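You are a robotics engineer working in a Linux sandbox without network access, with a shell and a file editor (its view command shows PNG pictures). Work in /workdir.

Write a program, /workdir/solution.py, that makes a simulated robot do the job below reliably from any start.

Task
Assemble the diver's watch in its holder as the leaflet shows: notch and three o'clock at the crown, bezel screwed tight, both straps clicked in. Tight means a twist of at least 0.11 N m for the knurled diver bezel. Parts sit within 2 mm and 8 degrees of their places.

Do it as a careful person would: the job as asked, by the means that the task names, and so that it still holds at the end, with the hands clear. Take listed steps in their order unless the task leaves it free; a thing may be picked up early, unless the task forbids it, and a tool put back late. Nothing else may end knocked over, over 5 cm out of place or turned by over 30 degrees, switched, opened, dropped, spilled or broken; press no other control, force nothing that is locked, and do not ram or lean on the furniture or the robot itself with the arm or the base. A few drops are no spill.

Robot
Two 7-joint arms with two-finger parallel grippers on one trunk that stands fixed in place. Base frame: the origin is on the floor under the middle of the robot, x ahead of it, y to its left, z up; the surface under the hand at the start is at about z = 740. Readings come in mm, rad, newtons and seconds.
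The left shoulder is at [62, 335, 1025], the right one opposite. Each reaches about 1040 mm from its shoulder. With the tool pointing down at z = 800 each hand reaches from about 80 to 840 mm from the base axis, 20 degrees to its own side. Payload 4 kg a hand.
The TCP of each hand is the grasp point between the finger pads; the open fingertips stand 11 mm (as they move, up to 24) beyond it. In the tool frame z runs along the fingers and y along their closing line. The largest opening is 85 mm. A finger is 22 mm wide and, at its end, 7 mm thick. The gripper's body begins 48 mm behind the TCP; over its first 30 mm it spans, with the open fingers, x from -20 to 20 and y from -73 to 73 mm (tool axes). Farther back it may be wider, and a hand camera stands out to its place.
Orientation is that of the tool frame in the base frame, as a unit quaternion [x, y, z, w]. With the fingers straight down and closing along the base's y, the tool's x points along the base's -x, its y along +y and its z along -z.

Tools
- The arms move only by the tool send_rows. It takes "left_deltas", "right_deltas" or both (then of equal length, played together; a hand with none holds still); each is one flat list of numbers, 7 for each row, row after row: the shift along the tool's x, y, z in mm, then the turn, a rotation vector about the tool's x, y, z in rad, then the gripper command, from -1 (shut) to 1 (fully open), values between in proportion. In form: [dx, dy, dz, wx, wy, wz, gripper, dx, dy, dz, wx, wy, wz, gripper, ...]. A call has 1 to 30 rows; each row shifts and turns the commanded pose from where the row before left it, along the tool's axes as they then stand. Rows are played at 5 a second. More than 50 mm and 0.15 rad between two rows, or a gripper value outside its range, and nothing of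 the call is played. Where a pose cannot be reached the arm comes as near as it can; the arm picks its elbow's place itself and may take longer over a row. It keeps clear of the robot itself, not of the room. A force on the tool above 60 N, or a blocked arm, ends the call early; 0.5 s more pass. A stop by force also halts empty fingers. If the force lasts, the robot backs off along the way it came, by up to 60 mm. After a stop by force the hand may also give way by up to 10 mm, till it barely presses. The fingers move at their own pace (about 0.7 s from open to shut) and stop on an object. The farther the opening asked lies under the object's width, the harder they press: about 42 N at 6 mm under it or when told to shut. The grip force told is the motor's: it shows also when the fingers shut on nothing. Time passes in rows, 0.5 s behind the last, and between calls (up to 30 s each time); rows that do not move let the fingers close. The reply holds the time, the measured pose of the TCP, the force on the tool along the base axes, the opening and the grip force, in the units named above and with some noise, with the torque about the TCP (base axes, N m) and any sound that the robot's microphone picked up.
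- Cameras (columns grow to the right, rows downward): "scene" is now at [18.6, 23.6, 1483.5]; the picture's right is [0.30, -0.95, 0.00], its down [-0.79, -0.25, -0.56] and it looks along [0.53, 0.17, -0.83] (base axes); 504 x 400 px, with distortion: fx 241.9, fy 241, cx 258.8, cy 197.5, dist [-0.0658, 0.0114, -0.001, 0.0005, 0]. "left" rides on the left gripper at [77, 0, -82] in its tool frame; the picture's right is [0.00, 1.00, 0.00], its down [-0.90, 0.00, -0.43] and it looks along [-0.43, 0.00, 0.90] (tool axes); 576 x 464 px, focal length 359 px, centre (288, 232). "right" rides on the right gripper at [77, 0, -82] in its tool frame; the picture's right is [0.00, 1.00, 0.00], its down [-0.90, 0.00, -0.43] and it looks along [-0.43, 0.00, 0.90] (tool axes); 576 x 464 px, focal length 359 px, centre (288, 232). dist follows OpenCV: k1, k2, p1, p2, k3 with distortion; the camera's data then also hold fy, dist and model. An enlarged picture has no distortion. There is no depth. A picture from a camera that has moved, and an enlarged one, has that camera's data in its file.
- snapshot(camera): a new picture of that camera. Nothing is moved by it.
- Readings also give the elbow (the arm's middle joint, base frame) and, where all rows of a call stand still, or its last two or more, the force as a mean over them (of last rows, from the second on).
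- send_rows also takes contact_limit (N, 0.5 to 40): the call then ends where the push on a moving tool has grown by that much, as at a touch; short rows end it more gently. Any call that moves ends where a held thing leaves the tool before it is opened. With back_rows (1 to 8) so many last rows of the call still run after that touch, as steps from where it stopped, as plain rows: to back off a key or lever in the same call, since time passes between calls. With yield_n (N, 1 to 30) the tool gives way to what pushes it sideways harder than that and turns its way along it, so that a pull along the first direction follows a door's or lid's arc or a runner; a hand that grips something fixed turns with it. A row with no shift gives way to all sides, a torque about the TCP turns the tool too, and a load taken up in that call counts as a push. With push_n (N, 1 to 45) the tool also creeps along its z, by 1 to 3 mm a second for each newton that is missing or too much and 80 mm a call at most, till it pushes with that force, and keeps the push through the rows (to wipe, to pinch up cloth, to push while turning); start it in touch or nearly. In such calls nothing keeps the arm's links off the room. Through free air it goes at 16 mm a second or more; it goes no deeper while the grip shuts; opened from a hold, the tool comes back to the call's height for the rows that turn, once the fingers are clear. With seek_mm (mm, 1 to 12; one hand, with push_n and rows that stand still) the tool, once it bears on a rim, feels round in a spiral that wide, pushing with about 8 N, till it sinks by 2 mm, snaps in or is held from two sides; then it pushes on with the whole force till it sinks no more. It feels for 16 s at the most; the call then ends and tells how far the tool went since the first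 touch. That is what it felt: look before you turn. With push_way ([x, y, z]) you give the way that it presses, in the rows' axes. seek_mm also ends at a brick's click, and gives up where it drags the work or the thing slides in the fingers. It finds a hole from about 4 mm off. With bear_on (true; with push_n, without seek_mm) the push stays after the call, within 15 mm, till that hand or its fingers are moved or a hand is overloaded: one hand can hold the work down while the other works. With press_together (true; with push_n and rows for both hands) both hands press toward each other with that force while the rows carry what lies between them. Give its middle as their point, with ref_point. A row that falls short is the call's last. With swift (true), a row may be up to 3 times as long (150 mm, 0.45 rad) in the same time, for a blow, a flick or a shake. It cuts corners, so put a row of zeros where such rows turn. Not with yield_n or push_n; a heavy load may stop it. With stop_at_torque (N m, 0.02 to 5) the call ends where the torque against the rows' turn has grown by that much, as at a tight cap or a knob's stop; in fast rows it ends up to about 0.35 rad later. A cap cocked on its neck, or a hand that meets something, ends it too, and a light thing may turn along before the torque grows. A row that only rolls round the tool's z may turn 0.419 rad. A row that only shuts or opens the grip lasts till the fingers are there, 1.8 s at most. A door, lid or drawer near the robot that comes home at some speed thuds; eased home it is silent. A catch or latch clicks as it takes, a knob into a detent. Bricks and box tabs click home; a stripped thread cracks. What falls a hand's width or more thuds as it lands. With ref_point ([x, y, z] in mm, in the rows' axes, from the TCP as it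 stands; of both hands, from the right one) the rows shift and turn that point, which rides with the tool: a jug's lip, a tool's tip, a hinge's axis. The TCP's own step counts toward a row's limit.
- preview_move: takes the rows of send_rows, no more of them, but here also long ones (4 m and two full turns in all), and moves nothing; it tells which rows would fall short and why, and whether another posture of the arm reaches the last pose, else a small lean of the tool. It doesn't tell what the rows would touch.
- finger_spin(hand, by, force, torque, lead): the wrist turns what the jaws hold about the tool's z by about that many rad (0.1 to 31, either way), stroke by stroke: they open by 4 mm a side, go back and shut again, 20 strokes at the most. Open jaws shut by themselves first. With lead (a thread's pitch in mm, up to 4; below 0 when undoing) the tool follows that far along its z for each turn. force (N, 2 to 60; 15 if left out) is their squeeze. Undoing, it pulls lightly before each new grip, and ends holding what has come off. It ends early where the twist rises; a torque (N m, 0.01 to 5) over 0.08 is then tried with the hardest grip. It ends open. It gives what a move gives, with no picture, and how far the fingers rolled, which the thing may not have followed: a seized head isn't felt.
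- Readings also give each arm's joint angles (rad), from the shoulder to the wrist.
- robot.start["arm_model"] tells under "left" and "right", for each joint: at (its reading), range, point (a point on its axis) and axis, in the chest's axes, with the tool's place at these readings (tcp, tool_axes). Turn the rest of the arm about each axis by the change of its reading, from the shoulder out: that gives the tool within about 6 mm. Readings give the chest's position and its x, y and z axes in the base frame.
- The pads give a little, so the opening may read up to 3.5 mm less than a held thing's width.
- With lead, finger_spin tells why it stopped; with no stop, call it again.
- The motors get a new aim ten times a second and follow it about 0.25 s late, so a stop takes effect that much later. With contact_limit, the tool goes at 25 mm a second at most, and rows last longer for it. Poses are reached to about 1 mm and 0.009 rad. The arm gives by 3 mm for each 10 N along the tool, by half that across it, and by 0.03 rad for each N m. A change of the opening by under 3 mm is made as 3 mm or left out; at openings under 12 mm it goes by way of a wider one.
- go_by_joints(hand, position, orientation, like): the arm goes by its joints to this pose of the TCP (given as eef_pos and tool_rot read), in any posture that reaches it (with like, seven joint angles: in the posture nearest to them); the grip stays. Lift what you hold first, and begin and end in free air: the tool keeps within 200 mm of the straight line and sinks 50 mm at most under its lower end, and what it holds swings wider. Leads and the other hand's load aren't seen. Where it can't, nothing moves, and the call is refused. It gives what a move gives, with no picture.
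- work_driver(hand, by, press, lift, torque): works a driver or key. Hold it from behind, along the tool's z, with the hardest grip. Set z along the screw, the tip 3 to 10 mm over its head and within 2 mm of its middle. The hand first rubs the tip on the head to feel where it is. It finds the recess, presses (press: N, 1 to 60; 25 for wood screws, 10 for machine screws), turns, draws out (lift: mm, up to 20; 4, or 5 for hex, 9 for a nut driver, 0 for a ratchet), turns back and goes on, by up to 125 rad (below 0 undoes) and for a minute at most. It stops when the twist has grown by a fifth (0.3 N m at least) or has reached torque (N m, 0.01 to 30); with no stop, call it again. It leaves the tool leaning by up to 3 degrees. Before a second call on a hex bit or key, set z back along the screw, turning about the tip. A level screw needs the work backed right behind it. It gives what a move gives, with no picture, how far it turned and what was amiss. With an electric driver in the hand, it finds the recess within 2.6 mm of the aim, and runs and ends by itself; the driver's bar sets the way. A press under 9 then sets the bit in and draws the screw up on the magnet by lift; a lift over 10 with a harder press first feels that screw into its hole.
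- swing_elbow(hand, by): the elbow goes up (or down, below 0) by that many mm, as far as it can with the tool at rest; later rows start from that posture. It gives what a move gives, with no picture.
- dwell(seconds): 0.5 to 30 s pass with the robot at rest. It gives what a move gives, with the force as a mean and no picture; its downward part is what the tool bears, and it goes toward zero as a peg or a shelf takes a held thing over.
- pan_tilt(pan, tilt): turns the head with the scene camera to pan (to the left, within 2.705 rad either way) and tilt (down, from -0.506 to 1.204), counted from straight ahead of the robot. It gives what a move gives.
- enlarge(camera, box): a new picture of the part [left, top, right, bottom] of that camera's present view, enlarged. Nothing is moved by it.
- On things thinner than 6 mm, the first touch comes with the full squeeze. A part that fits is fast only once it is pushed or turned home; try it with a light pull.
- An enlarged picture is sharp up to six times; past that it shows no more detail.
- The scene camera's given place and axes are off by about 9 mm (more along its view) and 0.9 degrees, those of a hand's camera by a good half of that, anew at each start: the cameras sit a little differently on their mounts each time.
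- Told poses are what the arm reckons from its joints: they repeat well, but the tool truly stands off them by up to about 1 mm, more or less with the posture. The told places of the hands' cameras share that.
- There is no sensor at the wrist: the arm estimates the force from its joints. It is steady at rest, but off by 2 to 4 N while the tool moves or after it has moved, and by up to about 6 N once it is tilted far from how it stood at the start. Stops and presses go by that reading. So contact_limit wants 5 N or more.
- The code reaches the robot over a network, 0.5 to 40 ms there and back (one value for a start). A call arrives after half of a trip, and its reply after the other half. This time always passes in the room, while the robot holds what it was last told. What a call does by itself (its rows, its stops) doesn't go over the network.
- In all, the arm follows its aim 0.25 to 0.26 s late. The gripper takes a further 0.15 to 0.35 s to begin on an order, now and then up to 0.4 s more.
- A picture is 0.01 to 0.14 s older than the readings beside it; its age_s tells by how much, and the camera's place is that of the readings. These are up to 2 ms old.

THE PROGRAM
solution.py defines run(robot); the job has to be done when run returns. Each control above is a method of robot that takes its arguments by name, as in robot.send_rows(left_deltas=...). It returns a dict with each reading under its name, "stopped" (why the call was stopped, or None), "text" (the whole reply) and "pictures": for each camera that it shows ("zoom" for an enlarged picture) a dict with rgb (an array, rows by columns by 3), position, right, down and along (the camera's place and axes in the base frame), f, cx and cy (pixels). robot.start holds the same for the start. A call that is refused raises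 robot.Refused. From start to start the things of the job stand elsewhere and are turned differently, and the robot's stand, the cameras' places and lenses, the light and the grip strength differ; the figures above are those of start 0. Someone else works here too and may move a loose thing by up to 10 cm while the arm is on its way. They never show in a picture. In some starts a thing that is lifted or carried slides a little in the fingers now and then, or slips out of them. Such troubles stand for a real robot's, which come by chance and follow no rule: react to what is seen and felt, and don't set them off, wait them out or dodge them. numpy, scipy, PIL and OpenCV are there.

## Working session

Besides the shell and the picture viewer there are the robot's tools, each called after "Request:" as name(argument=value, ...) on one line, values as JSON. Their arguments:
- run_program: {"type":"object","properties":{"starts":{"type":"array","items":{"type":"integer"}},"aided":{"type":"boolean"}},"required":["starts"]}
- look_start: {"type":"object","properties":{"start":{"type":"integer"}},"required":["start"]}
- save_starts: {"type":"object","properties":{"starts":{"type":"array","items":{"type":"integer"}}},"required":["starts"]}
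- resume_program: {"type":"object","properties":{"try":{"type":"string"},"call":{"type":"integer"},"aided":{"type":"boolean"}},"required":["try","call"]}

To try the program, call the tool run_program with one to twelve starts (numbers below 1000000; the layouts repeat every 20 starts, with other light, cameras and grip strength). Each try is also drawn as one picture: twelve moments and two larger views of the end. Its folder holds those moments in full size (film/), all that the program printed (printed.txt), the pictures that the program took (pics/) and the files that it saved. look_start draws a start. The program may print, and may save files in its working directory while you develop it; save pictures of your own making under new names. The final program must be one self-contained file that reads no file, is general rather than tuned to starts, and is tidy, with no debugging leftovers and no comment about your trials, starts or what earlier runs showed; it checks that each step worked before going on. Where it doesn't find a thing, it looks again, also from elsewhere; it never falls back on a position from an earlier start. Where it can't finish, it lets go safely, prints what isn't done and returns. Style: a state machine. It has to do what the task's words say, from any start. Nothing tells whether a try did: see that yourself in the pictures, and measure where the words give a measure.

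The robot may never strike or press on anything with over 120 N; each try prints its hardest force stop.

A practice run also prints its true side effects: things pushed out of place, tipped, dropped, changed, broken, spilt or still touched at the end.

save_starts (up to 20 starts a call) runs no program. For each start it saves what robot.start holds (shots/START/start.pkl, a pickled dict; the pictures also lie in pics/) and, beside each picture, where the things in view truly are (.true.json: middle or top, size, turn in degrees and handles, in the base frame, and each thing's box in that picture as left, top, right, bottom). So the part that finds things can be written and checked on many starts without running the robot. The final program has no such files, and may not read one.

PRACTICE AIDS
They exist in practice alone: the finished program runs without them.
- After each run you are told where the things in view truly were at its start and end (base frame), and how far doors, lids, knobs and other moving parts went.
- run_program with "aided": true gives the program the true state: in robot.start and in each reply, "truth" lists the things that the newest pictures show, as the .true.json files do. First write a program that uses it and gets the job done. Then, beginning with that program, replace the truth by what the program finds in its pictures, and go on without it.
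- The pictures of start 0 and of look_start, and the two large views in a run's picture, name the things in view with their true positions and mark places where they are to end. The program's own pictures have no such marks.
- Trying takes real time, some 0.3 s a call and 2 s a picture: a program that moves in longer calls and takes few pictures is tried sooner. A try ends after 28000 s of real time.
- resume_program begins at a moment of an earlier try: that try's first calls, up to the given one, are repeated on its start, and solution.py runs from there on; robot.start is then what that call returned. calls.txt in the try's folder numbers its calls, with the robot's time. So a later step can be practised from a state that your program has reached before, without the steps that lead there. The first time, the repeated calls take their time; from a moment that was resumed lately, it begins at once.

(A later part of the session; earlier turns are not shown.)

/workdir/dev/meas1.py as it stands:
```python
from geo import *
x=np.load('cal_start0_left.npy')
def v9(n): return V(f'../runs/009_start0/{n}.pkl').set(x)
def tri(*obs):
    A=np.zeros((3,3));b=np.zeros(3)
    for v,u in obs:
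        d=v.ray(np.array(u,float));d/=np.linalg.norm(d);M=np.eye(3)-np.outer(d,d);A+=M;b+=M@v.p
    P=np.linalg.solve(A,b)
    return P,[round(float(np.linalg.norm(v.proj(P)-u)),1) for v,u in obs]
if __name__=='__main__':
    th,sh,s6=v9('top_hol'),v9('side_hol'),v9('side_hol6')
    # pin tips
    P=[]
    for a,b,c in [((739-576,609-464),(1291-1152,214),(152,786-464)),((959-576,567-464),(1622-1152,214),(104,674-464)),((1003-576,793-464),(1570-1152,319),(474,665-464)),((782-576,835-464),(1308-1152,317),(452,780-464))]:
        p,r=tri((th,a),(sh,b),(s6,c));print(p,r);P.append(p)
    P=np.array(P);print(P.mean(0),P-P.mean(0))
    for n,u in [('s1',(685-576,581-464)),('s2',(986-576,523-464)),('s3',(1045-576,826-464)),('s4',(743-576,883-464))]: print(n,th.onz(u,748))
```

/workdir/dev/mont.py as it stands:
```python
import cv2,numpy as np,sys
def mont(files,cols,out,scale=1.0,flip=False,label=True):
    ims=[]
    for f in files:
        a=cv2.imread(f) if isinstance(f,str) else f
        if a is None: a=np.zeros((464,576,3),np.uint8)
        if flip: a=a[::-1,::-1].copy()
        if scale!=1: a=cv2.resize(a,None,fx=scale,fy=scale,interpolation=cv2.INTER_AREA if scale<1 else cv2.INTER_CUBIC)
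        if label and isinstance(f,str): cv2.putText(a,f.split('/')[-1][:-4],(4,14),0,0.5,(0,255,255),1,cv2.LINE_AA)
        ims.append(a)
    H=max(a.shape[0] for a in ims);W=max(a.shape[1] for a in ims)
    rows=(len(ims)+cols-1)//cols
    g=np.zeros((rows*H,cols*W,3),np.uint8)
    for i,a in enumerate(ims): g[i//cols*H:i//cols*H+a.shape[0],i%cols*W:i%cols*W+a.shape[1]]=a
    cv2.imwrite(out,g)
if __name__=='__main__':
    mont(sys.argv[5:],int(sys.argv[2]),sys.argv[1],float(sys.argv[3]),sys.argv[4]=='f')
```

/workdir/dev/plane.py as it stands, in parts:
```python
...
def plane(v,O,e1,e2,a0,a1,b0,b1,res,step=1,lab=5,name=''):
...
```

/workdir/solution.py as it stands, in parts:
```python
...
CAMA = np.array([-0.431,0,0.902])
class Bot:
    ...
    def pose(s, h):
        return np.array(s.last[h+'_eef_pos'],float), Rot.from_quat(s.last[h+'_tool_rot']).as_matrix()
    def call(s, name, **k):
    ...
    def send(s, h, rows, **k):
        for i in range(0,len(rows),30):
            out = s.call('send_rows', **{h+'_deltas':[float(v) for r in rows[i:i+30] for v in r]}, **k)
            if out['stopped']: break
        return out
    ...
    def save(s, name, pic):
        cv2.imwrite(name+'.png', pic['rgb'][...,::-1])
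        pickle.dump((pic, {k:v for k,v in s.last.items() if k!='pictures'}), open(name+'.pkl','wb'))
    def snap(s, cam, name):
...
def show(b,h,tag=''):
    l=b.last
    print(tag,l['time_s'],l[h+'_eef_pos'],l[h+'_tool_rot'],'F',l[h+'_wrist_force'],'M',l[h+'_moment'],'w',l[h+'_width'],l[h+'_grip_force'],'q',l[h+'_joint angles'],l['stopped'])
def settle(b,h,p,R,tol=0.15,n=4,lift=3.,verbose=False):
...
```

View /workdir/pics/a.png

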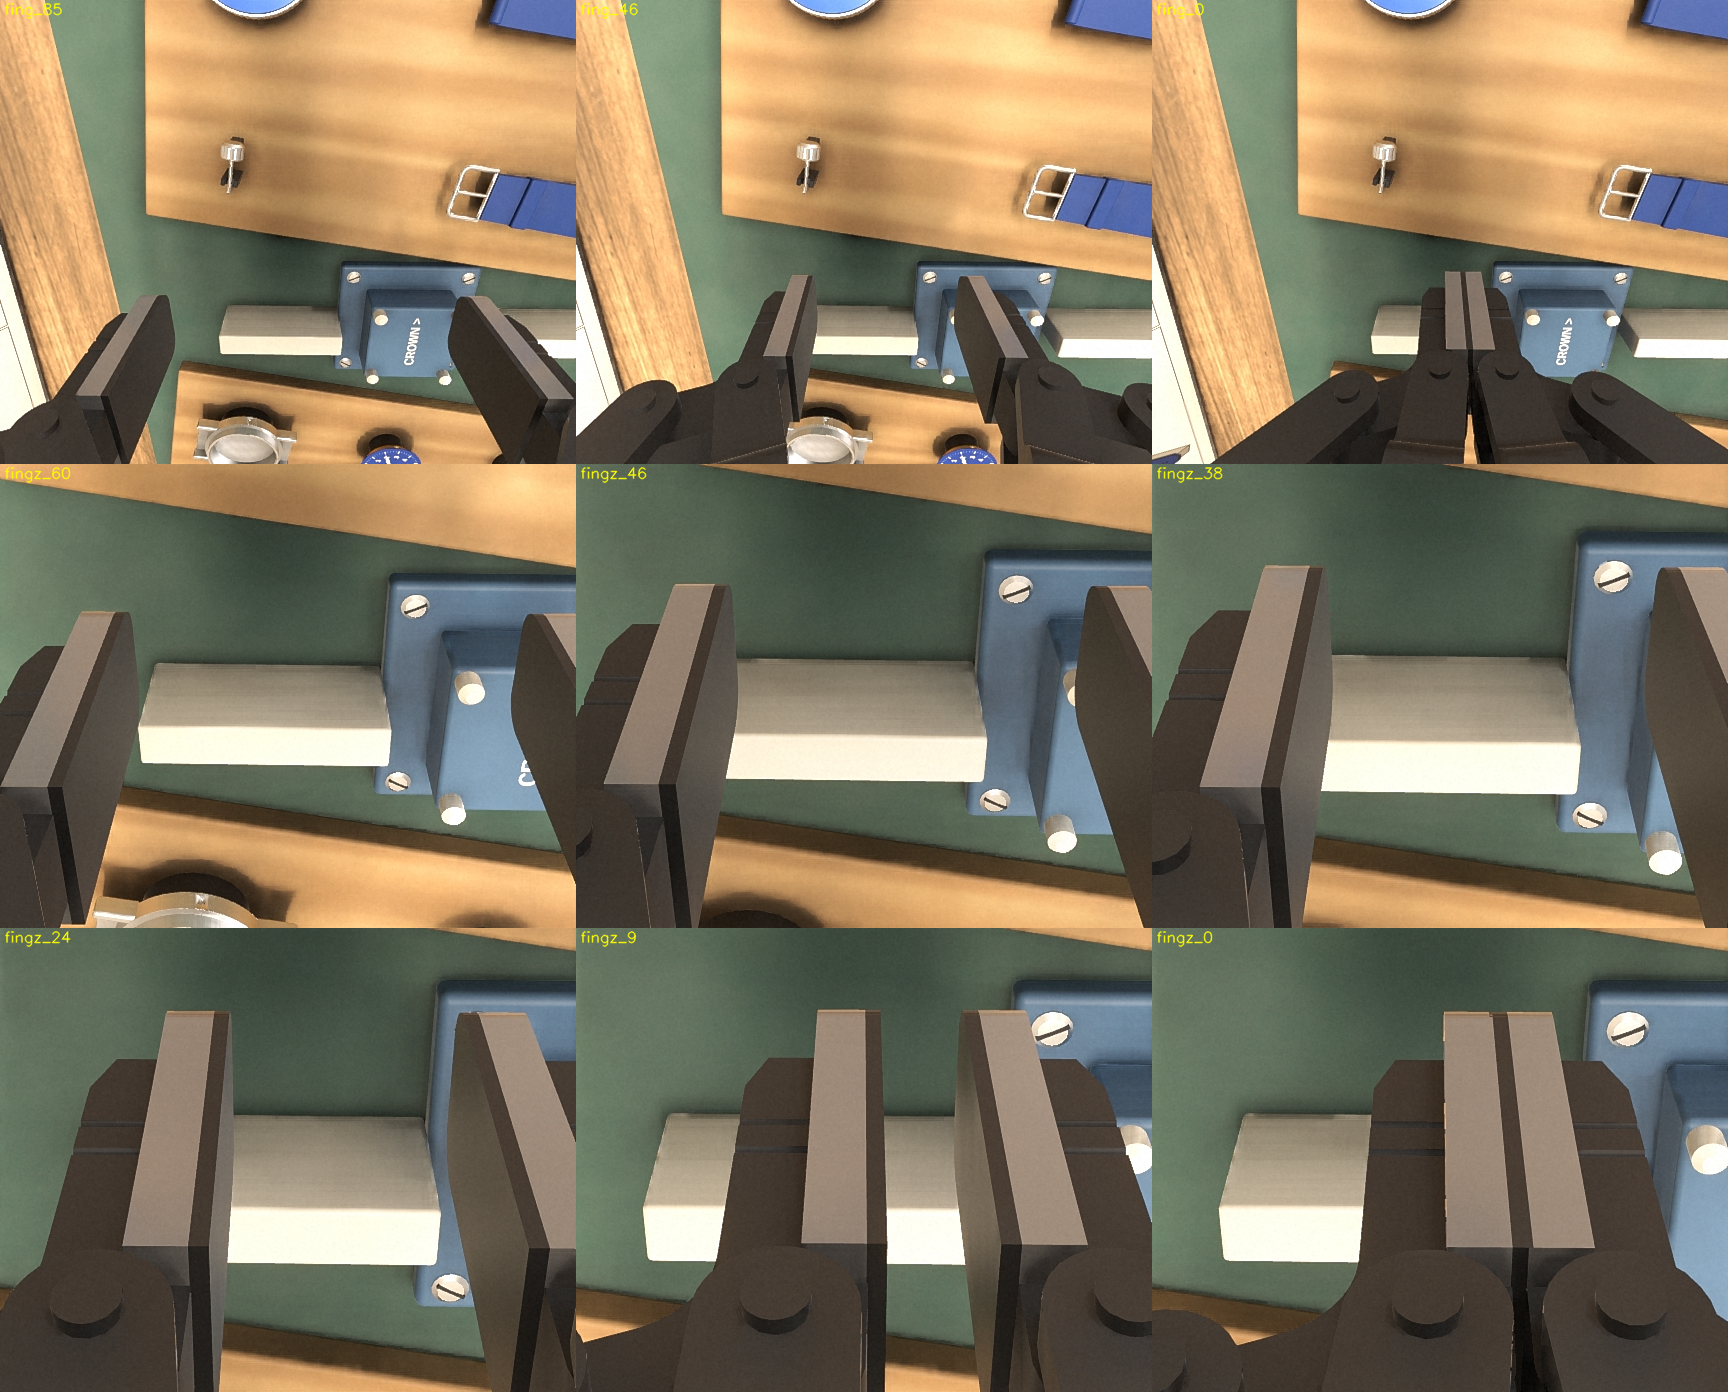

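```bash
cd /workdir/dev; cat > p3.py <<'E'
from plane import *
MT=np.array([[0,-0.903,-0.431],[1,0,0],[0,-0.431,0.903]]);u,_,vt=np.linalg.svd(MT);MT=u@vt
ims=[]
for w in (60,46,38,24):
    v=V(f'../runs/007_start0/fingz_{w}.pkl').set(x)
    Rt=v.C0@MT.T; pt=v.p0-Rt@np.array([76.9,0,-81.5]); W=v.l['left_width']
    print(W,pt-v.l['left_eef_pos'])
    for s in (-1,1):
        ims.append(plane(v,pt+Rt[:,1]*s*W/2,Rt[:,0],Rt[:,2],-14,14,-18,27,0.07,1,5,f'{W} {s}'))
mont(ims,4,'../pics/a.png')
E
python3 p3.py
```

```text
60.3 [ 1.505  0.025 -0.087]
46.3 [ 1.505  0.121 -0.091]
38.5 [ 1.509  0.129 -0.084]
24.4 [1.505 0.121 0.009]
```

View /workdir/pics/a.png

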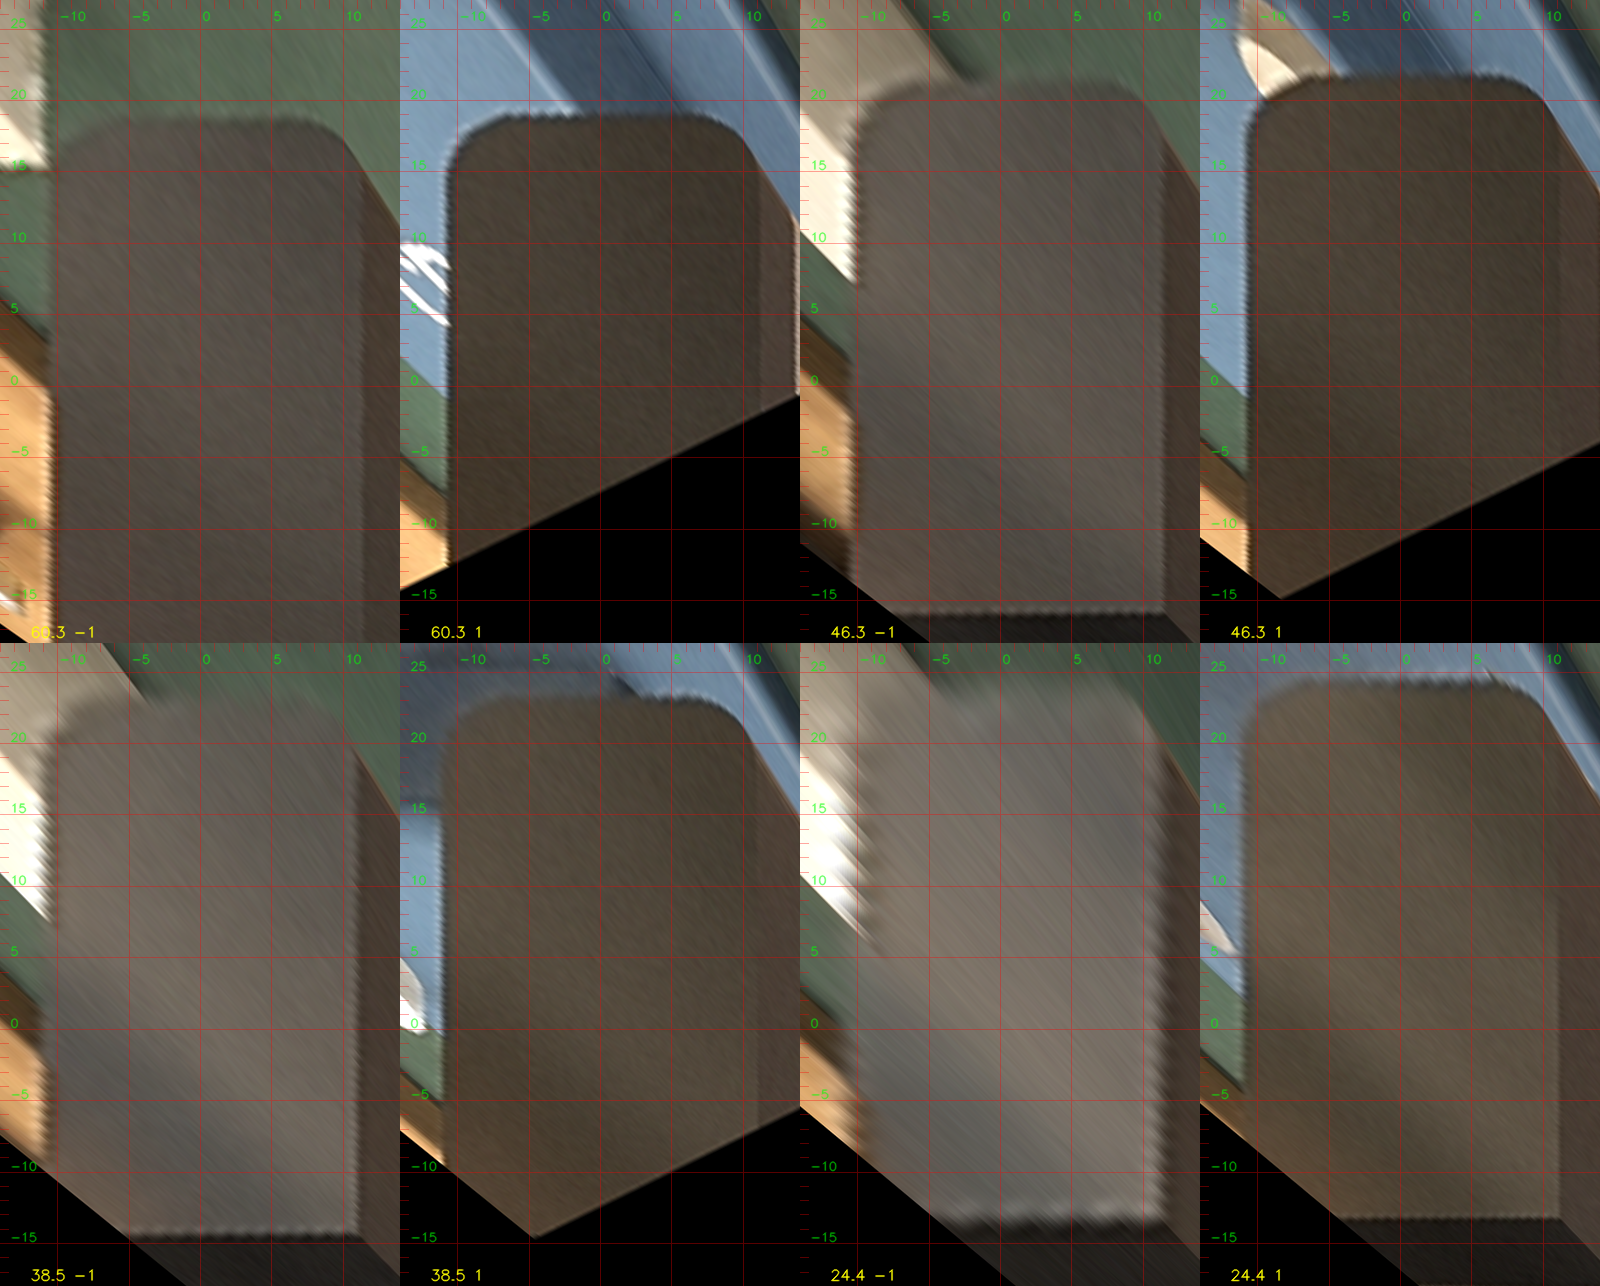

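```bash
cd /workdir/dev; cat > lib1.py <<'E'
import numpy as np, cv2, pickle, math
from scipy.spatial.transform import Rotation as Rot
np.set_printoptions(suppress=True,precision=2,linewidth=200)
DOWN = np.array([[-1.,0,0],[0,1,0],[0,0,-1]])
def Rz(a): return Rot.from_euler('z', a, degrees=True).as_matrix()
def Ry(a): return Rot.from_euler('y', a, degrees=True).as_matrix()
def ori(psi, tilt=0.): return Rz(psi)@Ry(-tilt)@DOWN
UP=np.array([0,0,1.])
CAMP=np.array([76.9,0,-81.5]); CAMA=np.array([-0.431,0,0.903])
def ext(w): return 24.5-57.15*(0.9954-math.sqrt(1-(-0.096+w/114.3)**2))
OFF=np.array([1.4,0.15,0.])
CAL=np.array([-6.552,2.876,6.963,*np.radians([0.017,-0.433,-0.203])])
class Arm:
    def __init__(s,robot,h='left'):
        s.r=robot; s.h=h; s.last=robot.start; s.sync(); s.g=float(np.clip(s.last[h+'_width']/42.5-1,-1,1))
        q7=s.last[h+'_joint angles'][6]
    def pose(s): return np.array(s.last[s.h+'_eef_pos'])+OFF, Rot.from_quat(s.last[s.h+'_tool_rot']).as_matrix()
    def sync(s): s.p,s.R=s.pose()
    def call(s,name,**k):
        o=getattr(s.r,name)(**k)
        if 'left_eef_pos' in o: s.last=o
        return o
    def path(s,pts,hold=1,step=40.,turn=0.14,**k):
        rows=[]
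        for p,R,*st in pts:
            p=np.array(p,float); R=s.R if R is None else R
            rv=Rot.from_matrix(s.R.T@R).as_rotvec()
            n=max(1,math.ceil(max(np.linalg.norm(p-s.p)/(st[0] if st else step),np.linalg.norm(rv)/turn)))
            Rc=s.R
            for i in range(n):
                rows.append([*(Rc.T@(p-s.p)/n),*(rv/n),s.g]); Rc=Rc@Rot.from_rotvec(rv/n).as_matrix()
            s.p,s.R=p,R
        rows+=[[0]*6+[s.g]]*hold
        for i in range(0,len(rows),30):
            o=s.call('send_rows',**{s.h+'_deltas':[float(v) for r in rows[i:i+30] for v in r]},**k)
            if o['stopped']: print('STOP',o['stopped']); s.sync(); break
        return o
    def go(s,p,R=None,**k): return s.path([(p,R)],**k)
    def turn(s,p,a,b):
        n=max(1,math.ceil(abs(b-a)/80)); p0=s.p
        return s.path([(p0+(np.array(p)-p0)*i/n,ori(a+(b-a)*i/n)) for i in range(1,n+1)])
    def width(s,w,n=2):
        s.g=float(np.clip(w/42.5-1,-1,1)); return s.path([],hold=n)
    def land(s,p,tol=0.25,ztol=0.35,n=12,lift=3.):
        p=np.array(p,float)
        for i in range(n):
            s.path([(p+UP*lift+(np.random.randn(3)*.5 if i else 0),None),(p,None)],hold=1)
            e=s.pose()[0]-p
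            if np.hypot(*e[:2])<tol and abs(e[2])<ztol: break
        print('   land',i+1,e)
    def show(s,tag=''):
        l=s.last;h=s.h;p,R=s.pose()
        print(tag,'t',l['time_s'],p,'err',p-s.p,Rot.from_matrix(R@s.R.T).as_rotvec()*1000,'F',l.get(h+'_mean force',l[h+'_wrist_force']),'M',l[h+'_moment'],'w',l[h+'_width'],l[h+'_grip_force'],[v for k,v in l.items() if 'sound' in k])
    def save(s,name,pic):
        cv2.imwrite(name+'.png',pic['rgb'][...,::-1]); pickle.dump((pic,{k:v for k,v in s.last.items() if k!='pictures'}),open(name+'.pkl','wb'))
    def zoom(s,P,size,name):
        p,R=s.pose(); MT=np.array([[0,-0.903,-0.431],[1,0,0],[0,-0.431,0.903]]); C=R@MT
        c=p+R@CAMP+C@CAL[:3]; C=C@Rot.from_rotvec(CAL[3:]).as_matrix()
        d=(np.array(P)-c)@C; u=np.array([288,232])+358.8*d[:2]/d[2]; r=max(size/2*358.8/d[2],39); rx=r*576/464
        u=np.clip(u,[rx,r],[576-rx,464-r])
        o=s.call('enlarge',camera=s.h,box=[int(v) for v in (u[0]-rx,u[1]-r,u[0]+rx,u[1]+r)]); s.save(name,o['pictures']['zoom'])
        for t in o.get('truth',[]):
            if np.hypot(*(np.array(t['centre'][:2])-np.array(P[:2])))<70 and 'board' not in t['name']: print('      ',t['name'],t['centre'],t['yaw'],t['tilt'],t['foot_top_z'])
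        return o
H=np.array([521.33,154.83,764.3])
def pick(a,name,c,psi,w,tipz,psi0,open_by=8,squeeze=3):
    c=np.array([c[0],c[1],tipz+ext(w)])
    a.g=(w+open_by)/42.5-1
    a.turn(c+UP*40,psi0,psi)
    a.go(c+UP*6,step=15); a.land(c); a.show(name+' at'); a.zoom(c-UP*ext(w),60,name+'_0')
    a.width(w-squeeze,3); a.show(name+' grip'); a.zoom(c-UP*ext(w),60,name+'_1')
    a.go(c+UP*30,step=6); a.show(name+' lifted'); a.zoom(a.p-UP*ext(w),60,name+'_2')
def put(a,name,c,psi,w,tipz,psi0,open_by=6):
    c=np.array([c[0],c[1],tipz+ext(w)])
    a.turn(c+UP*20,psi0,psi); a.show(name+' over'); a.zoom(c-UP*(ext(w)-8),75,name+'_3')
    a.go(c+UP*6,step=5); a.land(c); a.show(name+' down'); a.zoom(c-UP*ext(w),60,name+'_4')
    a.width(w+open_by,3); a.show(name+' let go'); 
    a.go(c+UP*30,step=6); a.zoom(H+UP*8,60,name+'_5')
E
cat > e1.py <<'E'
def run(robot):
    r=Arm(robot,'right'); r.go([400,-350,1050],DOWN)
    a=Arm(robot); a.turn([600,238,880],0,-191)
    pick(a,'case',[610.9,238.1],-191,47.1,759+3,-191)
    put(a,'case',H,-180,47.1,H[2]+3.3,-191)
    pick(a,'ring',[587.4,317.7],-281,38.4,759+2.6,-180)
    put(a,'ring',H,-270,38.4,H[2]+11.9,-281)
    pick(a,'mov',[519.4,255.4],-281,38.4,759+3.2,-270)
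    put(a,'mov',H,-270,38.4,H[2]+11.9,-281)
E
cat lib1.py e1.py > ../solution.py
```

```text
(no output)
```

Request:
run_program(starts=[0], aided=true)

```text
start 0: the program ran to its end; ended at 126 s after 116 calls; force stops 0; side effects: none; picture: runs/010_start0/film.png
truly, at the start (base frame, mm): steel diver case middle [610.0, 238.0, 765.0], turned -101.0 degrees; notched casing ring middle [586.0, 318.0, 761.0], turned -101.0 degrees; blue dial movement middle [518.0, 255.0, 763.0], turned -101.0 degrees; stemmed diver crown middle [607.0, 64.0, 763.0], turned -99.0 degrees; orange dial ring middle [478.0, 338.0, 760.0], turned -101.0 degrees; knurled diver bezel middle [595.0, -12.0, 763.0], turned -99.0 degrees; short diver strap middle [470.0, 81.0, 762.0], turned -99.0 degrees; long diver strap middle [456.0, 10.0, 761.0], turned -99.0 degrees; case parts board middle [530.0, 290.0, 750.0], turned -101.0 degrees; strap parts board middle [507.0, 38.0, 752.0], turned -99.0 degrees; clock battery middle [407.0, -227.0, 761.0], turned -90.0 degrees; blue dial pan middle [570.0, -330.0, 760.0], turned -90.0 degrees; rubber shaft washer middle [407.0, -305.0, 760.0], turned -90.0 degrees; dial rest middle [570.0, -330.0, 746.0], turned -90.0 degrees; leaflet middle [833.0, 199.0, 873.0], turned -95.0 degrees; washer board middle [407.0, -315.0, 750.0], turned -90.0 degrees
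truly, at the end (base frame, mm): steel diver case middle [520.0, 155.0, 770.0], turned -90.0 degrees; notched casing ring middle [520.0, 155.0, 768.0], turned -90.0 degrees; blue dial movement middle [520.0, 155.0, 770.0], turned -89.0 degrees; orange dial ring middle [478.0, 338.0, 760.0], turned -101.0 degrees; knurled diver bezel middle [595.0, -12.0, 763.0], turned -99.0 degrees; short diver strap middle [470.0, 81.0, 762.0], turned -99.0 degrees; long diver strap middle [456.0, 10.0, 761.0], turned -99.0 degrees; strap parts board middle [507.0, 38.0, 752.0], turned -99.0 degrees; case parts board middle [530.0, 290.0, 750.0], turned -101.0 degrees; brass shaft washer middle [407.0, -360.0, 760.0], turned -90.0 degrees; rubber shaft washer middle [407.0, -305.0, 760.0], turned -90.0 degrees; knurled shaft nut middle [407.0, -415.0, 762.0], turned -90.0 degrees; washer board middle [407.0, -315.0, 750.0], turned -90.0 degrees; leaflet middle [833.0, 199.0, 873.0], turned -95.0 degrees; clock battery middle [407.0, -227.0, 761.0], turned -90.0 degrees; blue dial pan middle [570.0, -330.0, 760.0], turned -90.0 degrees
7 19.7 []
       steel diver case [520.0, 156.0, 770.0] -90.0 0 [764.0, 775.0]
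       notched casing ring [519.0, 154.0, 796.0] -90.0 0 [793.0, 799.0]
   land 12 [-0.23  0.22 -0.79]
ring down t 84.3 [521.1  155.05 798.5 ] err [-0.23  0.22 -0.79] [ 0.  0. -0.] F [1.4, -0.1, 0.5] M [-0.05, 0.09, -0.08] w 37.7 20.1 []
       steel diver case [520.0, 155.0, 770.0] -90.0 0 [764.0, 775.0]
       notched casing ring [520.0, 155.0, 776.0] -90.0 1 [773.0, 778.0]
ring let go t 85.8 [521.1  155.15 798.5 ] err [-0.23  0.32 -0.79] [ 0.  0. -0.] F [1.34, -0.07, 0.41] M [-0.06, 0.09, -0.08] w 44.7 0.0 []
       steel diver case [520.0, 155.0, 770.0] -90.0 0 [764.0, 775.0]
       notched casing ring [520.0, 155.0, 768.0] -90.0 0 [766.0, 771.0]
   land 12 [ 0.1   0.45 -0.69]
mov at t 103.4 [519.5  255.85 784.6 ] err [ 0.1   0.45 -0.69] [ 1.27 -1.54  2.22] F [0.6, 0.9, 1.2] M [-0.18, 0.14, 0.0] w 44.7 0.0 []
       blue dial movement [518.0, 255.0, 763.0] -101.0 0 [759.0, 766.0]
mov grip t 105.2 [519.5  255.85 784.7 ] err [ 0.1   0.45 -0.59] [ 1.27 -1.54  2.22] F [0.53, 0.96, 1.15] M [-0.19, 0.13, -0.01] w 38.0 20.6 []
       blue dial movement [518.0, 255.0, 763.0] -101.0 0 [759.0, 766.0]
mov lifted t 106.9 [518.7  256.05 814.5 ] err [-0.7   0.65 -0.79] [ 1.27 -1.54  2.22] F [1.1, -0.1, -2.1] M [-0.04, 0.27, -0.08] w 38.0 20.6 []
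       blue dial movement [517.0, 255.0, 793.0] -101.0 0 [789.0, 796.0]
mov over t 108.4 [520.5  154.55 818.3 ] err [-0.83 -0.28 -0.99] [-2.83 -0.   -2.83] F [1.5, 1.0, -0.9] M [-0.23, 0.33, -0.06] w 38.0 20.0 []
       steel diver case [520.0, 155.0, 770.0] -90.0 0 [764.0, 775.0]
       notched casing ring [520.0, 155.0, 768.0] -90.0 0 [766.0, 771.0]
       blue dial movement [519.0, 154.0, 796.0] -90.0 1 [792.0, 800.0]
   land 12 [-0.53  0.42 -0.99]
mov down t 123.0 [520.8  155.25 798.3 ] err [-0.53  0.42 -0.99] [ 0.    0.   -2.83] F [0.6, -0.2, -0.4] M [-0.08, 0.14, 0.0] w 38.0 20.0 []
       steel diver case [520.0, 155.0, 770.0] -90.0 0 [764.0, 775.0]
       notched casing ring [520.0, 155.0, 768.0] -90.0 0 [766.0, 771.0]
       blue dial movement [519.0, 155.0, 776.0] -90.0 1 [773.0, 780.0]
mov let go t 124.5 [520.8  155.25 798.3 ] err [-0.53  0.42 -0.99] [ 0.    0.   -2.83] F [0.67, -0.3, -0.31] M [-0.07, 0.16, -0.01] w 45.2 0.1 []
       steel diver case [520.0, 155.0, 770.0] -90.0 0 [764.0, 775.0]
       notched casing ring [520.0, 155.0, 768.0] -90.0 0 [766.0, 771.0]
       blue dial movement [520.0, 155.0, 770.0] -89.0 0 [766.0, 773.0]
```

```bash
cd /workdir; R=runs/010_start0; grep -v '^       ' $R/printed.txt | cut -c1-220; python3 dev/mont.py pics/a.png 6 0.55 n $R/{case,ring,mov}_{0..5}.png
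```

```text
   land 12 [-0.2   0.35 -1.33]
case at t 23.9 [610.7  238.45 782.5 ] err [-0.2   0.35 -1.33] [ 1.8  -2.18 -0.38] F [0.8, 0.6, 0.2] M [-0.1, 0.18, 0.07] w 55.1 0.1 []
case grip t 25.6 [610.7  238.45 782.6 ] err [-0.2   0.35 -1.23] [-0.19 -1.99 -0.38] F [0.71, 0.51, 0.26] M [-0.1, 0.17, 0.07] w 46.3 16.7 []
case lifted t 27.3 [610.8  239.05 812.8 ] err [-0.1   0.95 -1.03] [-0.19 -1.99 -0.38] F [0.2, -0.5, -1.5] M [0.02, -0.01, -0.04] w 46.3 17.2 []
case over t 28.8 [520.5  155.55 808.1 ] err [-0.83  0.72 -1.33] [ 2. -2. -2.] F [0.6, 0.7, -0.6] M [-0.18, 0.08, -0.05] w 46.3 16.7 []
   land 12 [-0.43  0.92 -0.93]
case down t 43.4 [520.9  155.75 788.5 ] err [-0.43  0.92 -0.93] [ 2. -2. -2.] F [0.8, 0.9, 0.3] M [-0.11, 0.11, 0.02] w 46.3 15.8 []
case let go t 44.9 [521.   155.75 788.6 ] err [-0.33  0.92 -0.83] [ 2. -2. -2.] F [0.69, 0.93, 0.71] M [-0.11, 0.11, 0.02] w 53.3 0.2 []
   land 12 [-0.1   0.45 -0.49]
ring at t 64.7 [587.3  318.15 784.2 ] err [-0.1   0.45 -0.49] [ 1.27 -1.54 -0.6 ] F [1.6, 0.6, 0.8] M [-0.23, 0.28, 0.06] w 47.3 0.0 []
ring grip t 66.2 [587.3  318.15 784.3 ] err [-0.1   0.45 -0.39] [ 1.27 -1.54 -0.6 ] F [1.61, 0.52, 0.87] M [-0.24, 0.28, 0.06] w 37.7 20.2 []
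ring lifted t 68.0 [586.9  318.35 814.2 ] err [-0.5   0.65 -0.49] [ 1.27 -1.54 -0.6 ] F [-0.2, -0.5, -1.8] M [-0.03, 0.01, 0.07] w 37.7 20.5 []
ring over t 69.7 [520.6  154.45 818.9 ] err [-0.73 -0.38 -0.39] [-1.41  1.41  2.83] F [0.8, 1.2, -0.4] M [-0.2, 0.2, 0.08] w 37.7 19.7 []
   land 12 [-0.23  0.22 -0.79]
ring down t 84.3 [521.1  155.05 798.5 ] err [-0.23  0.22 -0.79] [ 0.  0. -0.] F [1.4, -0.1, 0.5] M [-0.05, 0.09, -0.08] w 37.7 20.1 []
ring let go t 85.8 [521.1  155.15 798.5 ] err [-0.23  0.32 -0.79] [ 0.  0. -0.] F [1.34, -0.07, 0.41] M [-0.06, 0.09, -0.08] w 44.7 0.0 []
   land 12 [ 0.1   0.45 -0.69]
mov at t 103.4 [519.5  255.85 784.6 ] err [ 0.1   0.45 -0.69] [ 1.27 -1.54  2.22] F [0.6, 0.9, 1.2] M [-0.18, 0.14, 0.0] w 44.7 0.0 []
mov grip t 105.2 [519.5  255.85 784.7 ] err [ 0.1   0.45 -0.59] [ 1.27 -1.54  2.22] F [0.53, 0.96, 1.15] M [-0.19, 0.13, -0.01] w 38.0 20.6 []
mov lifted t 106.9 [518.7  256.05 814.5 ] err [-0.7   0.65 -0.79] [ 1.27 -1.54  2.22] F [1.1, -0.1, -2.1] M [-0.04, 0.27, -0.08] w 38.0 20.6 []
mov over t 108.4 [520.5  154.55 818.3 ] err [-0.83 -0.28 -0.99] [-2.83 -0.   -2.83] F [1.5, 1.0, -0.9] M [-0.23, 0.33, -0.06] w 38.0 20.0 []
   land 12 [-0.53  0.42 -0.99]
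mov down t 123.0 [520.8  155.25 798.3 ] err [-0.53  0.42 -0.99] [ 0.    0.   -2.83] F [0.6, -0.2, -0.4] M [-0.08, 0.14, 0.0] w 38.0 20.0 []
mov let go t 124.5 [520.8  155.25 798.3 ] err [-0.53  0.42 -0.99] [ 0.    0.   -2.83] F [0.67, -0.3, -0.31] M [-0.07, 0.16, -0.01] w 45.2 0.1 []
```

View /workdir/pics/a.png

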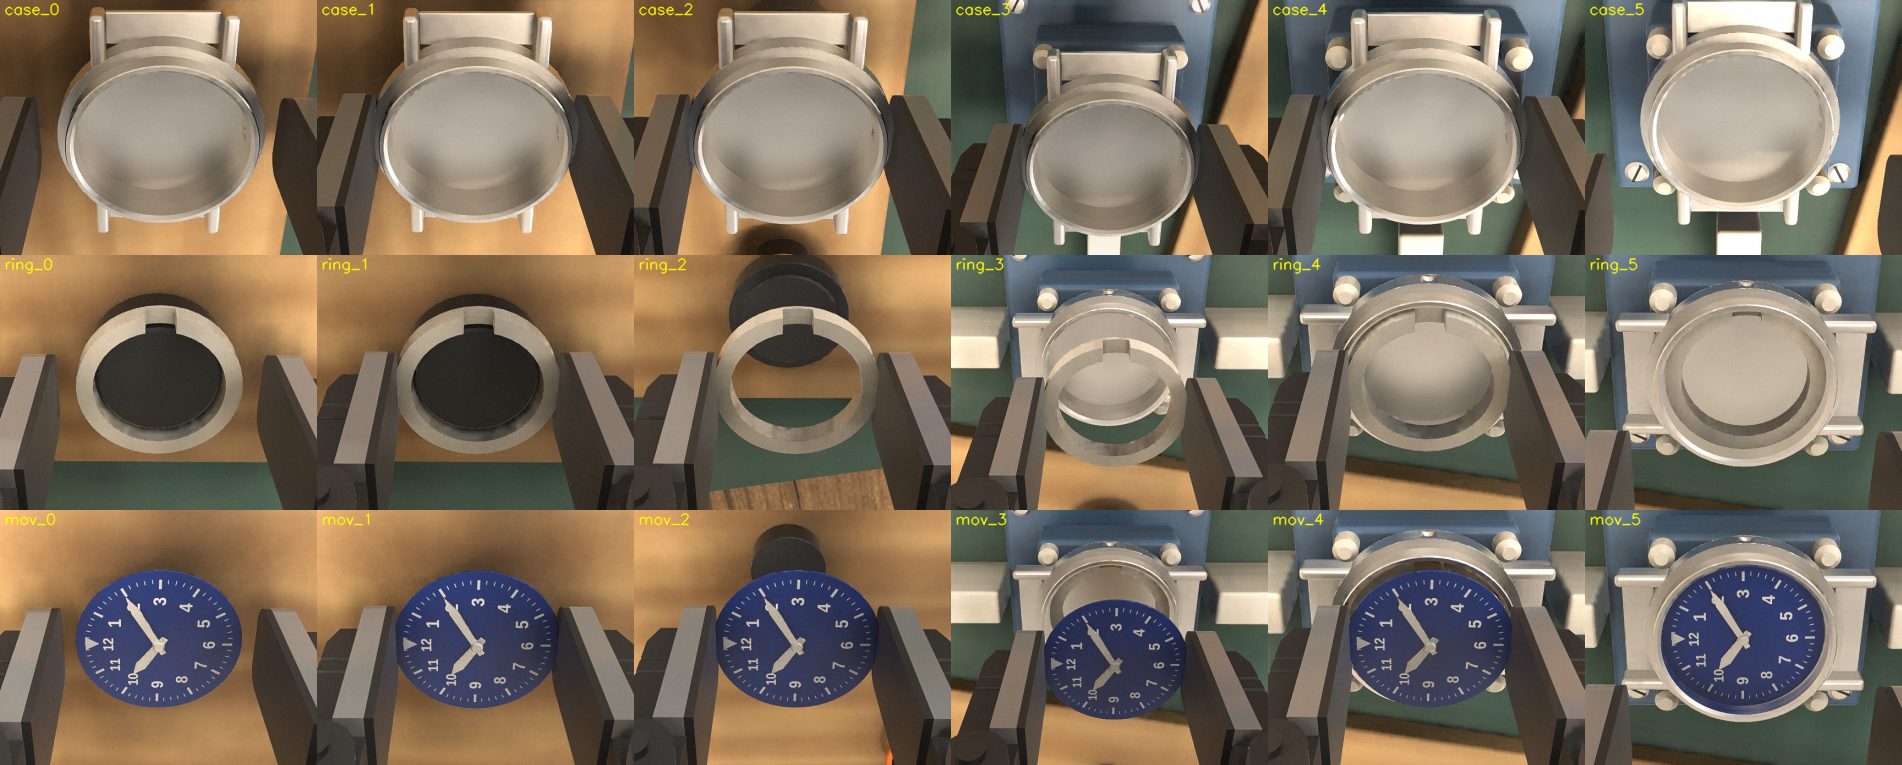

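```bash
cd /workdir/dev; python3 - <<'E'
s=open('lib1.py').read()
a=s.index('    def land'); b=s.index('    def show')
s=s[:a]+'''    def land(s,p,tol=0.3,ztol=0.35,n=10,lift=3.,way=UP):
        p=np.array(p,float)
        for i in range(n):
            s.path([(p+way*lift+(np.random.randn(3)*.5 if i else 0),None),(p,None)],hold=1)
            e=s.pose()[0]-p
            if np.hypot(*e[:2])<tol and abs(e[2])<ztol: break
            s.k=getattr(s,'k',0)+1; s.p=s.p+e*max(1/s.k,0.25)
        print('   land',i+1,e)
'''+s[b:]
s=s.replace("[v for k,v in l.items() if 'sound' in k])","[x for x in l['text'].split('\\n') if 'sound' in x.lower() or 'hear' in x.lower()])")
open('lib1.py','w').write(s)
E
cat > e2.py <<'E'
def run(robot):
    a=Arm(robot)
    X=Rz(-99)[:,0]; Y=Rz(-99)[:,1]
    k=np.array([608,64,0])+X*7.2+Y*.5
    pick(a,'crown',k+X*8.5,-279,8.8,763.3-3,-270,open_by=10,squeeze=7)
    X=Rz(-90)[:,0]
    tip=8.5+3.25+15.3
    c=H+X*(23.6+tip+2); c[2]=768.9-3+ext(8.8)
    a.go(c+UP*25,ori(-270)); a.go(c+UP*5,step=8); a.land(c); a.show('before'); a.zoom(c-UP*20-X*15,40,'crown_3')
    for i in range(8):
        o=a.go(a.p-X*2.5,hold=2); a.show('push %d'%i); 
        if i in(2,5,7): a.zoom(a.p-UP*20-X*15,40,'crown_p%d'%i)
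        if o['stopped']: break
    print(o['text'])
E
cat lib1.py e2.py > ../solution.py
```

```text
(no output)
```

Request:
resume_program(try="010_start0", call=116, aided=true)

```text
start 0: the program ran to its end; ended at 154 s after 30 calls; force stops 0; side effects: pw crown is still touched; picture: runs/011_start0/film.png
truly, at the start (base frame, mm): steel diver case middle [610.0, 238.0, 765.0], turned -101.0 degrees; notched casing ring middle [586.0, 318.0, 761.0], turned -101.0 degrees; blue dial movement middle [518.0, 255.0, 763.0], turned -101.0 degrees; stemmed diver crown middle [607.0, 64.0, 763.0], turned -99.0 degrees; orange dial ring middle [478.0, 338.0, 760.0], turned -101.0 degrees; knurled diver bezel middle [595.0, -12.0, 763.0], turned -99.0 degrees; short diver strap middle [470.0, 81.0, 762.0], turned -99.0 degrees; long diver strap middle [456.0, 10.0, 761.0], turned -99.0 degrees; case parts board middle [530.0, 290.0, 750.0], turned -101.0 degrees; strap parts board middle [507.0, 38.0, 752.0], turned -99.0 degrees; clock battery middle [407.0, -227.0, 761.0], turned -90.0 degrees; blue dial pan middle [570.0, -330.0, 760.0], turned -90.0 degrees; rubber shaft washer middle [407.0, -305.0, 760.0], turned -90.0 degrees; dial rest middle [570.0, -330.0, 746.0], turned -90.0 degrees; leaflet middle [833.0, 199.0, 873.0], turned -95.0 degrees; washer board middle [407.0, -315.0, 750.0], turned -90.0 degrees
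truly, at the end (base frame, mm): steel diver case middle [520.0, 156.0, 770.0], turned -90.0 degrees; notched casing ring middle [520.0, 156.0, 768.0], turned -90.0 degrees; blue dial movement middle [520.0, 156.0, 770.0], turned -89.0 degrees; stemmed diver crown middle [520.0, 137.0, 768.0], turned -90.0 degrees; orange dial ring middle [478.0, 338.0, 760.0], turned -101.0 degrees; knurled diver bezel middle [595.0, -12.0, 763.0], turned -99.0 degrees; short diver strap middle [470.0, 81.0, 762.0], turned -99.0 degrees; long diver strap middle [456.0, 10.0, 761.0], turned -99.0 degrees; strap parts board middle [507.0, 38.0, 752.0], turned -99.0 degrees; case parts board middle [530.0, 290.0, 750.0], turned -101.0 degrees; brass shaft washer middle [407.0, -360.0, 760.0], turned -90.0 degrees; rubber shaft washer middle [407.0, -305.0, 760.0], turned -90.0 degrees; knurled shaft nut middle [407.0, -415.0, 762.0], turned -90.0 degrees; washer board middle [407.0, -315.0, 750.0], turned -90.0 degrees; clock battery middle [407.0, -227.0, 761.0], turned -90.0 degrees; leaflet middle [833.0, 199.0, 873.0], turned -95.0 degrees
3 23.0 []
       steel diver case [520.0, 155.0, 770.0] -90.0 0 [764.0, 775.0]
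       notched casing ring [520.0, 155.0, 768.0] -90.0 0 [766.0, 771.0]
       blue dial movement [520.0, 155.0, 770.0] -89.0 0 [766.0, 773.0]
       stemmed diver crown [520.0, 125.0, 768.0] -90.0 0 [764.0, 773.0]
       short diver strap [470.0, 81.0, 762.0] -99.0 0 [759.0, 764.0]
push 3 t 149.5 [521.9  111.85 790.5 ] err [ 0.57 -0.33 -0.15] [ 2.83 -2.83  2.83] F [0.89, -1.37, 0.68] M [0.07, 0.3, 0.05] w 8.3 23.0 []
push 4 t 150.6 [522.1  114.65 790.7 ] err [ 0.77 -0.03  0.05] [ 2.83 -2.83  2.83] F [0.6, -0.84, 0.25] M [0.0, 0.24, 0.03] w 8.3 23.4 []
push 5 t 151.7 [521.2  116.95 790.6 ] err [-0.13 -0.23 -0.05] [ 2.83 -2.83  2.83] F [1.59, -0.99, 0.49] M [0.07, 0.36, 0.02] w 8.3 23.1 []
       steel diver case [520.0, 156.0, 770.0] -90.0 0 [764.0, 775.0]
       notched casing ring [520.0, 156.0, 768.0] -90.0 0 [766.0, 771.0]
       blue dial movement [520.0, 156.0, 770.0] -89.0 0 [766.0, 773.0]
       stemmed diver crown [520.0, 133.0, 768.0] -90.0 0 [764.0, 773.0]
push 6 t 152.8 [521.5  119.45 790.5 ] err [ 0.17 -0.23 -0.15] [ 2.83 -2.83  2.83] F [1.03, -1.6, 0.37] M [0.15, 0.26, 0.0] w 8.3 22.7 []
push 7 t 153.9 [521.5  120.85 790.5 ] err [ 0.17 -1.33 -0.15] [-1.41 -1.41  2.83] F [0.61, -3.52, -0.03] M [0.06, 0.31, 0.02] w 8.3 23.1 []
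       steel diver case [520.0, 156.0, 770.0] -90.0 0 [764.0, 775.0]
       notched casing ring [520.0, 156.0, 768.0] -90.0 0 [766.0, 771.0]
       blue dial movement [520.0, 156.0, 770.0] -89.0 0 [766.0, 773.0]
       stemmed diver crown [520.0, 137.0, 768.0] -90.0 0 [764.0, 773.0]
time_s: 153.9
left_eef_pos: [520.1, 120.7, 790.5]
left_tool_rot: [0.708, -0.706, 0.001, 0.0]
left_wrist_force: [0.5, -4.0, 0.2]
left_mean force: [0.61, -3.52, -0.03]
left_moment: [0.06, 0.31, 0.02]
left_width: 8.3
left_grip_force: 23.1
left_joint angles: [0.239, 0.789, -0.302, 1.62, 0.309, 0.778, 0.888]
left_elbow: [350.0, 264.9, 1321.9]
right_eef_pos: [398.8, -350.3, 1050.3]
right_tool_rot: [0.0, 1.0, 0.0, 0.001]
right_wrist_force: [-0.4, -0.3, -1.5]
right_mean force: [-0.4, -0.39, -1.35]
right_moment: [0.09, -0.14, 0.04]
right_width: 85.3
right_grip_force: 0.1
right_joint angles: [-0.833, 0.159, -0.887, 1.735, 0.129, 1.306, 3.06]
right_elbow: [95.9, -380.9, 1440.9]
left joints allow a turn about the tool's z of: [2.793, -5.061]
chest position: [0.0, -0.1, 1024.8]
chest axes: [[1.0, 0.0, 0.0], [0.0, 1.0, 0.0001], [0.0, -0.0001, 1.0]]
head pan, tilt: [0.307, 0.977]
```

```bash
cd /workdir; R=runs/011_start0; grep -v '^       ' $R/printed.txt | cut -c1-220 | head -20; python3 dev/mont.py pics/a.png 4 0.8 n $R/crown_{0,1,2,3,p2,p5,p7}.png
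```

```text
   land 4 [-0.14  0.13  0.35]
crown at t 133.5 [605.9   48.55 785.4 ] err [-0.14  0.13  0.35] [ 2.82 -0.22 -0.15] F [0.3, -0.4, 1.0] M [0.05, 0.1, -0.09] w 19.2 0.1 []
crown grip t 135.0 [605.8   48.45 785.4 ] err [-0.24  0.03  0.35] [ 2.82 -0.22 -0.15] F [0.33, -0.39, 1.02] M [0.04, 0.1, -0.09] w 8.3 22.6 []
crown lifted t 136.7 [606.4   47.65 816.  ] err [ 0.36 -0.77  0.95] [ 2.82 -0.22  1.37] F [0.6, 0.7, -1.7] M [-0.16, 0.1, 0.01] w 8.3 22.8 []
   land 5 [-0.13 -0.03  0.15]
before t 145.0 [521.2  102.15 790.8 ] err [-0.13 -0.03  0.15] [ 2.83 -2.83  2.83] F [0.8, 0.4, 0.1] M [-0.26, 0.25, 0.06] w 8.3 23.2 []
push 0 t 146.2 [521.4  104.55 790.8 ] err [ 0.07 -0.13  0.15] [ 2.83 -2.83  2.83] F [0.87, -0.57, 0.39] M [-0.07, 0.23, 0.07] w 8.3 23.4 []
push 1 t 147.3 [521.6  106.95 790.6 ] err [ 0.27 -0.23 -0.05] [ 2.83 -2.83  2.83] F [0.78, -0.66, -0.14] M [-0.05, 0.27, 0.02] w 8.3 22.7 []
push 2 t 148.4 [521.7  109.35 790.3 ] err [ 0.37 -0.33 -0.35] [ 2.83 -2.83  2.83] F [0.92, -0.88, 0.56] M [-0.03, 0.3, 0.04] w 8.3 23.0 []
push 3 t 149.5 [521.9  111.85 790.5 ] err [ 0.57 -0.33 -0.15] [ 2.83 -2.83  2.83] F [0.89, -1.37, 0.68] M [0.07, 0.3, 0.05] w 8.3 23.0 []
push 4 t 150.6 [522.1  114.65 790.7 ] err [ 0.77 -0.03  0.05] [ 2.83 -2.83  2.83] F [0.6, -0.84, 0.25] M [0.0, 0.24, 0.03] w 8.3 23.4 []
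push 5 t 151.7 [521.2  116.95 790.6 ] err [-0.13 -0.23 -0.05] [ 2.83 -2.83  2.83] F [1.59, -0.99, 0.49] M [0.07, 0.36, 0.02] w 8.3 23.1 []
push 6 t 152.8 [521.5  119.45 790.5 ] err [ 0.17 -0.23 -0.15] [ 2.83 -2.83  2.83] F [1.03, -1.6, 0.37] M [0.15, 0.26, 0.0] w 8.3 22.7 []
push 7 t 153.9 [521.5  120.85 790.5 ] err [ 0.17 -1.33 -0.15] [-1.41 -1.41  2.83] F [0.61, -3.52, -0.03] M [0.06, 0.31, 0.02] w 8.3 23.1 []
time_s: 153.9
left_eef_pos: [520.1, 120.7, 790.5]
left_tool_rot: [0.708, -0.706, 0.001, 0.0]
left_wrist_force: [0.5, -4.0, 0.2]
left_mean force: [0.61, -3.52, -0.03]
left_moment: [0.06, 0.31, 0.02]
```

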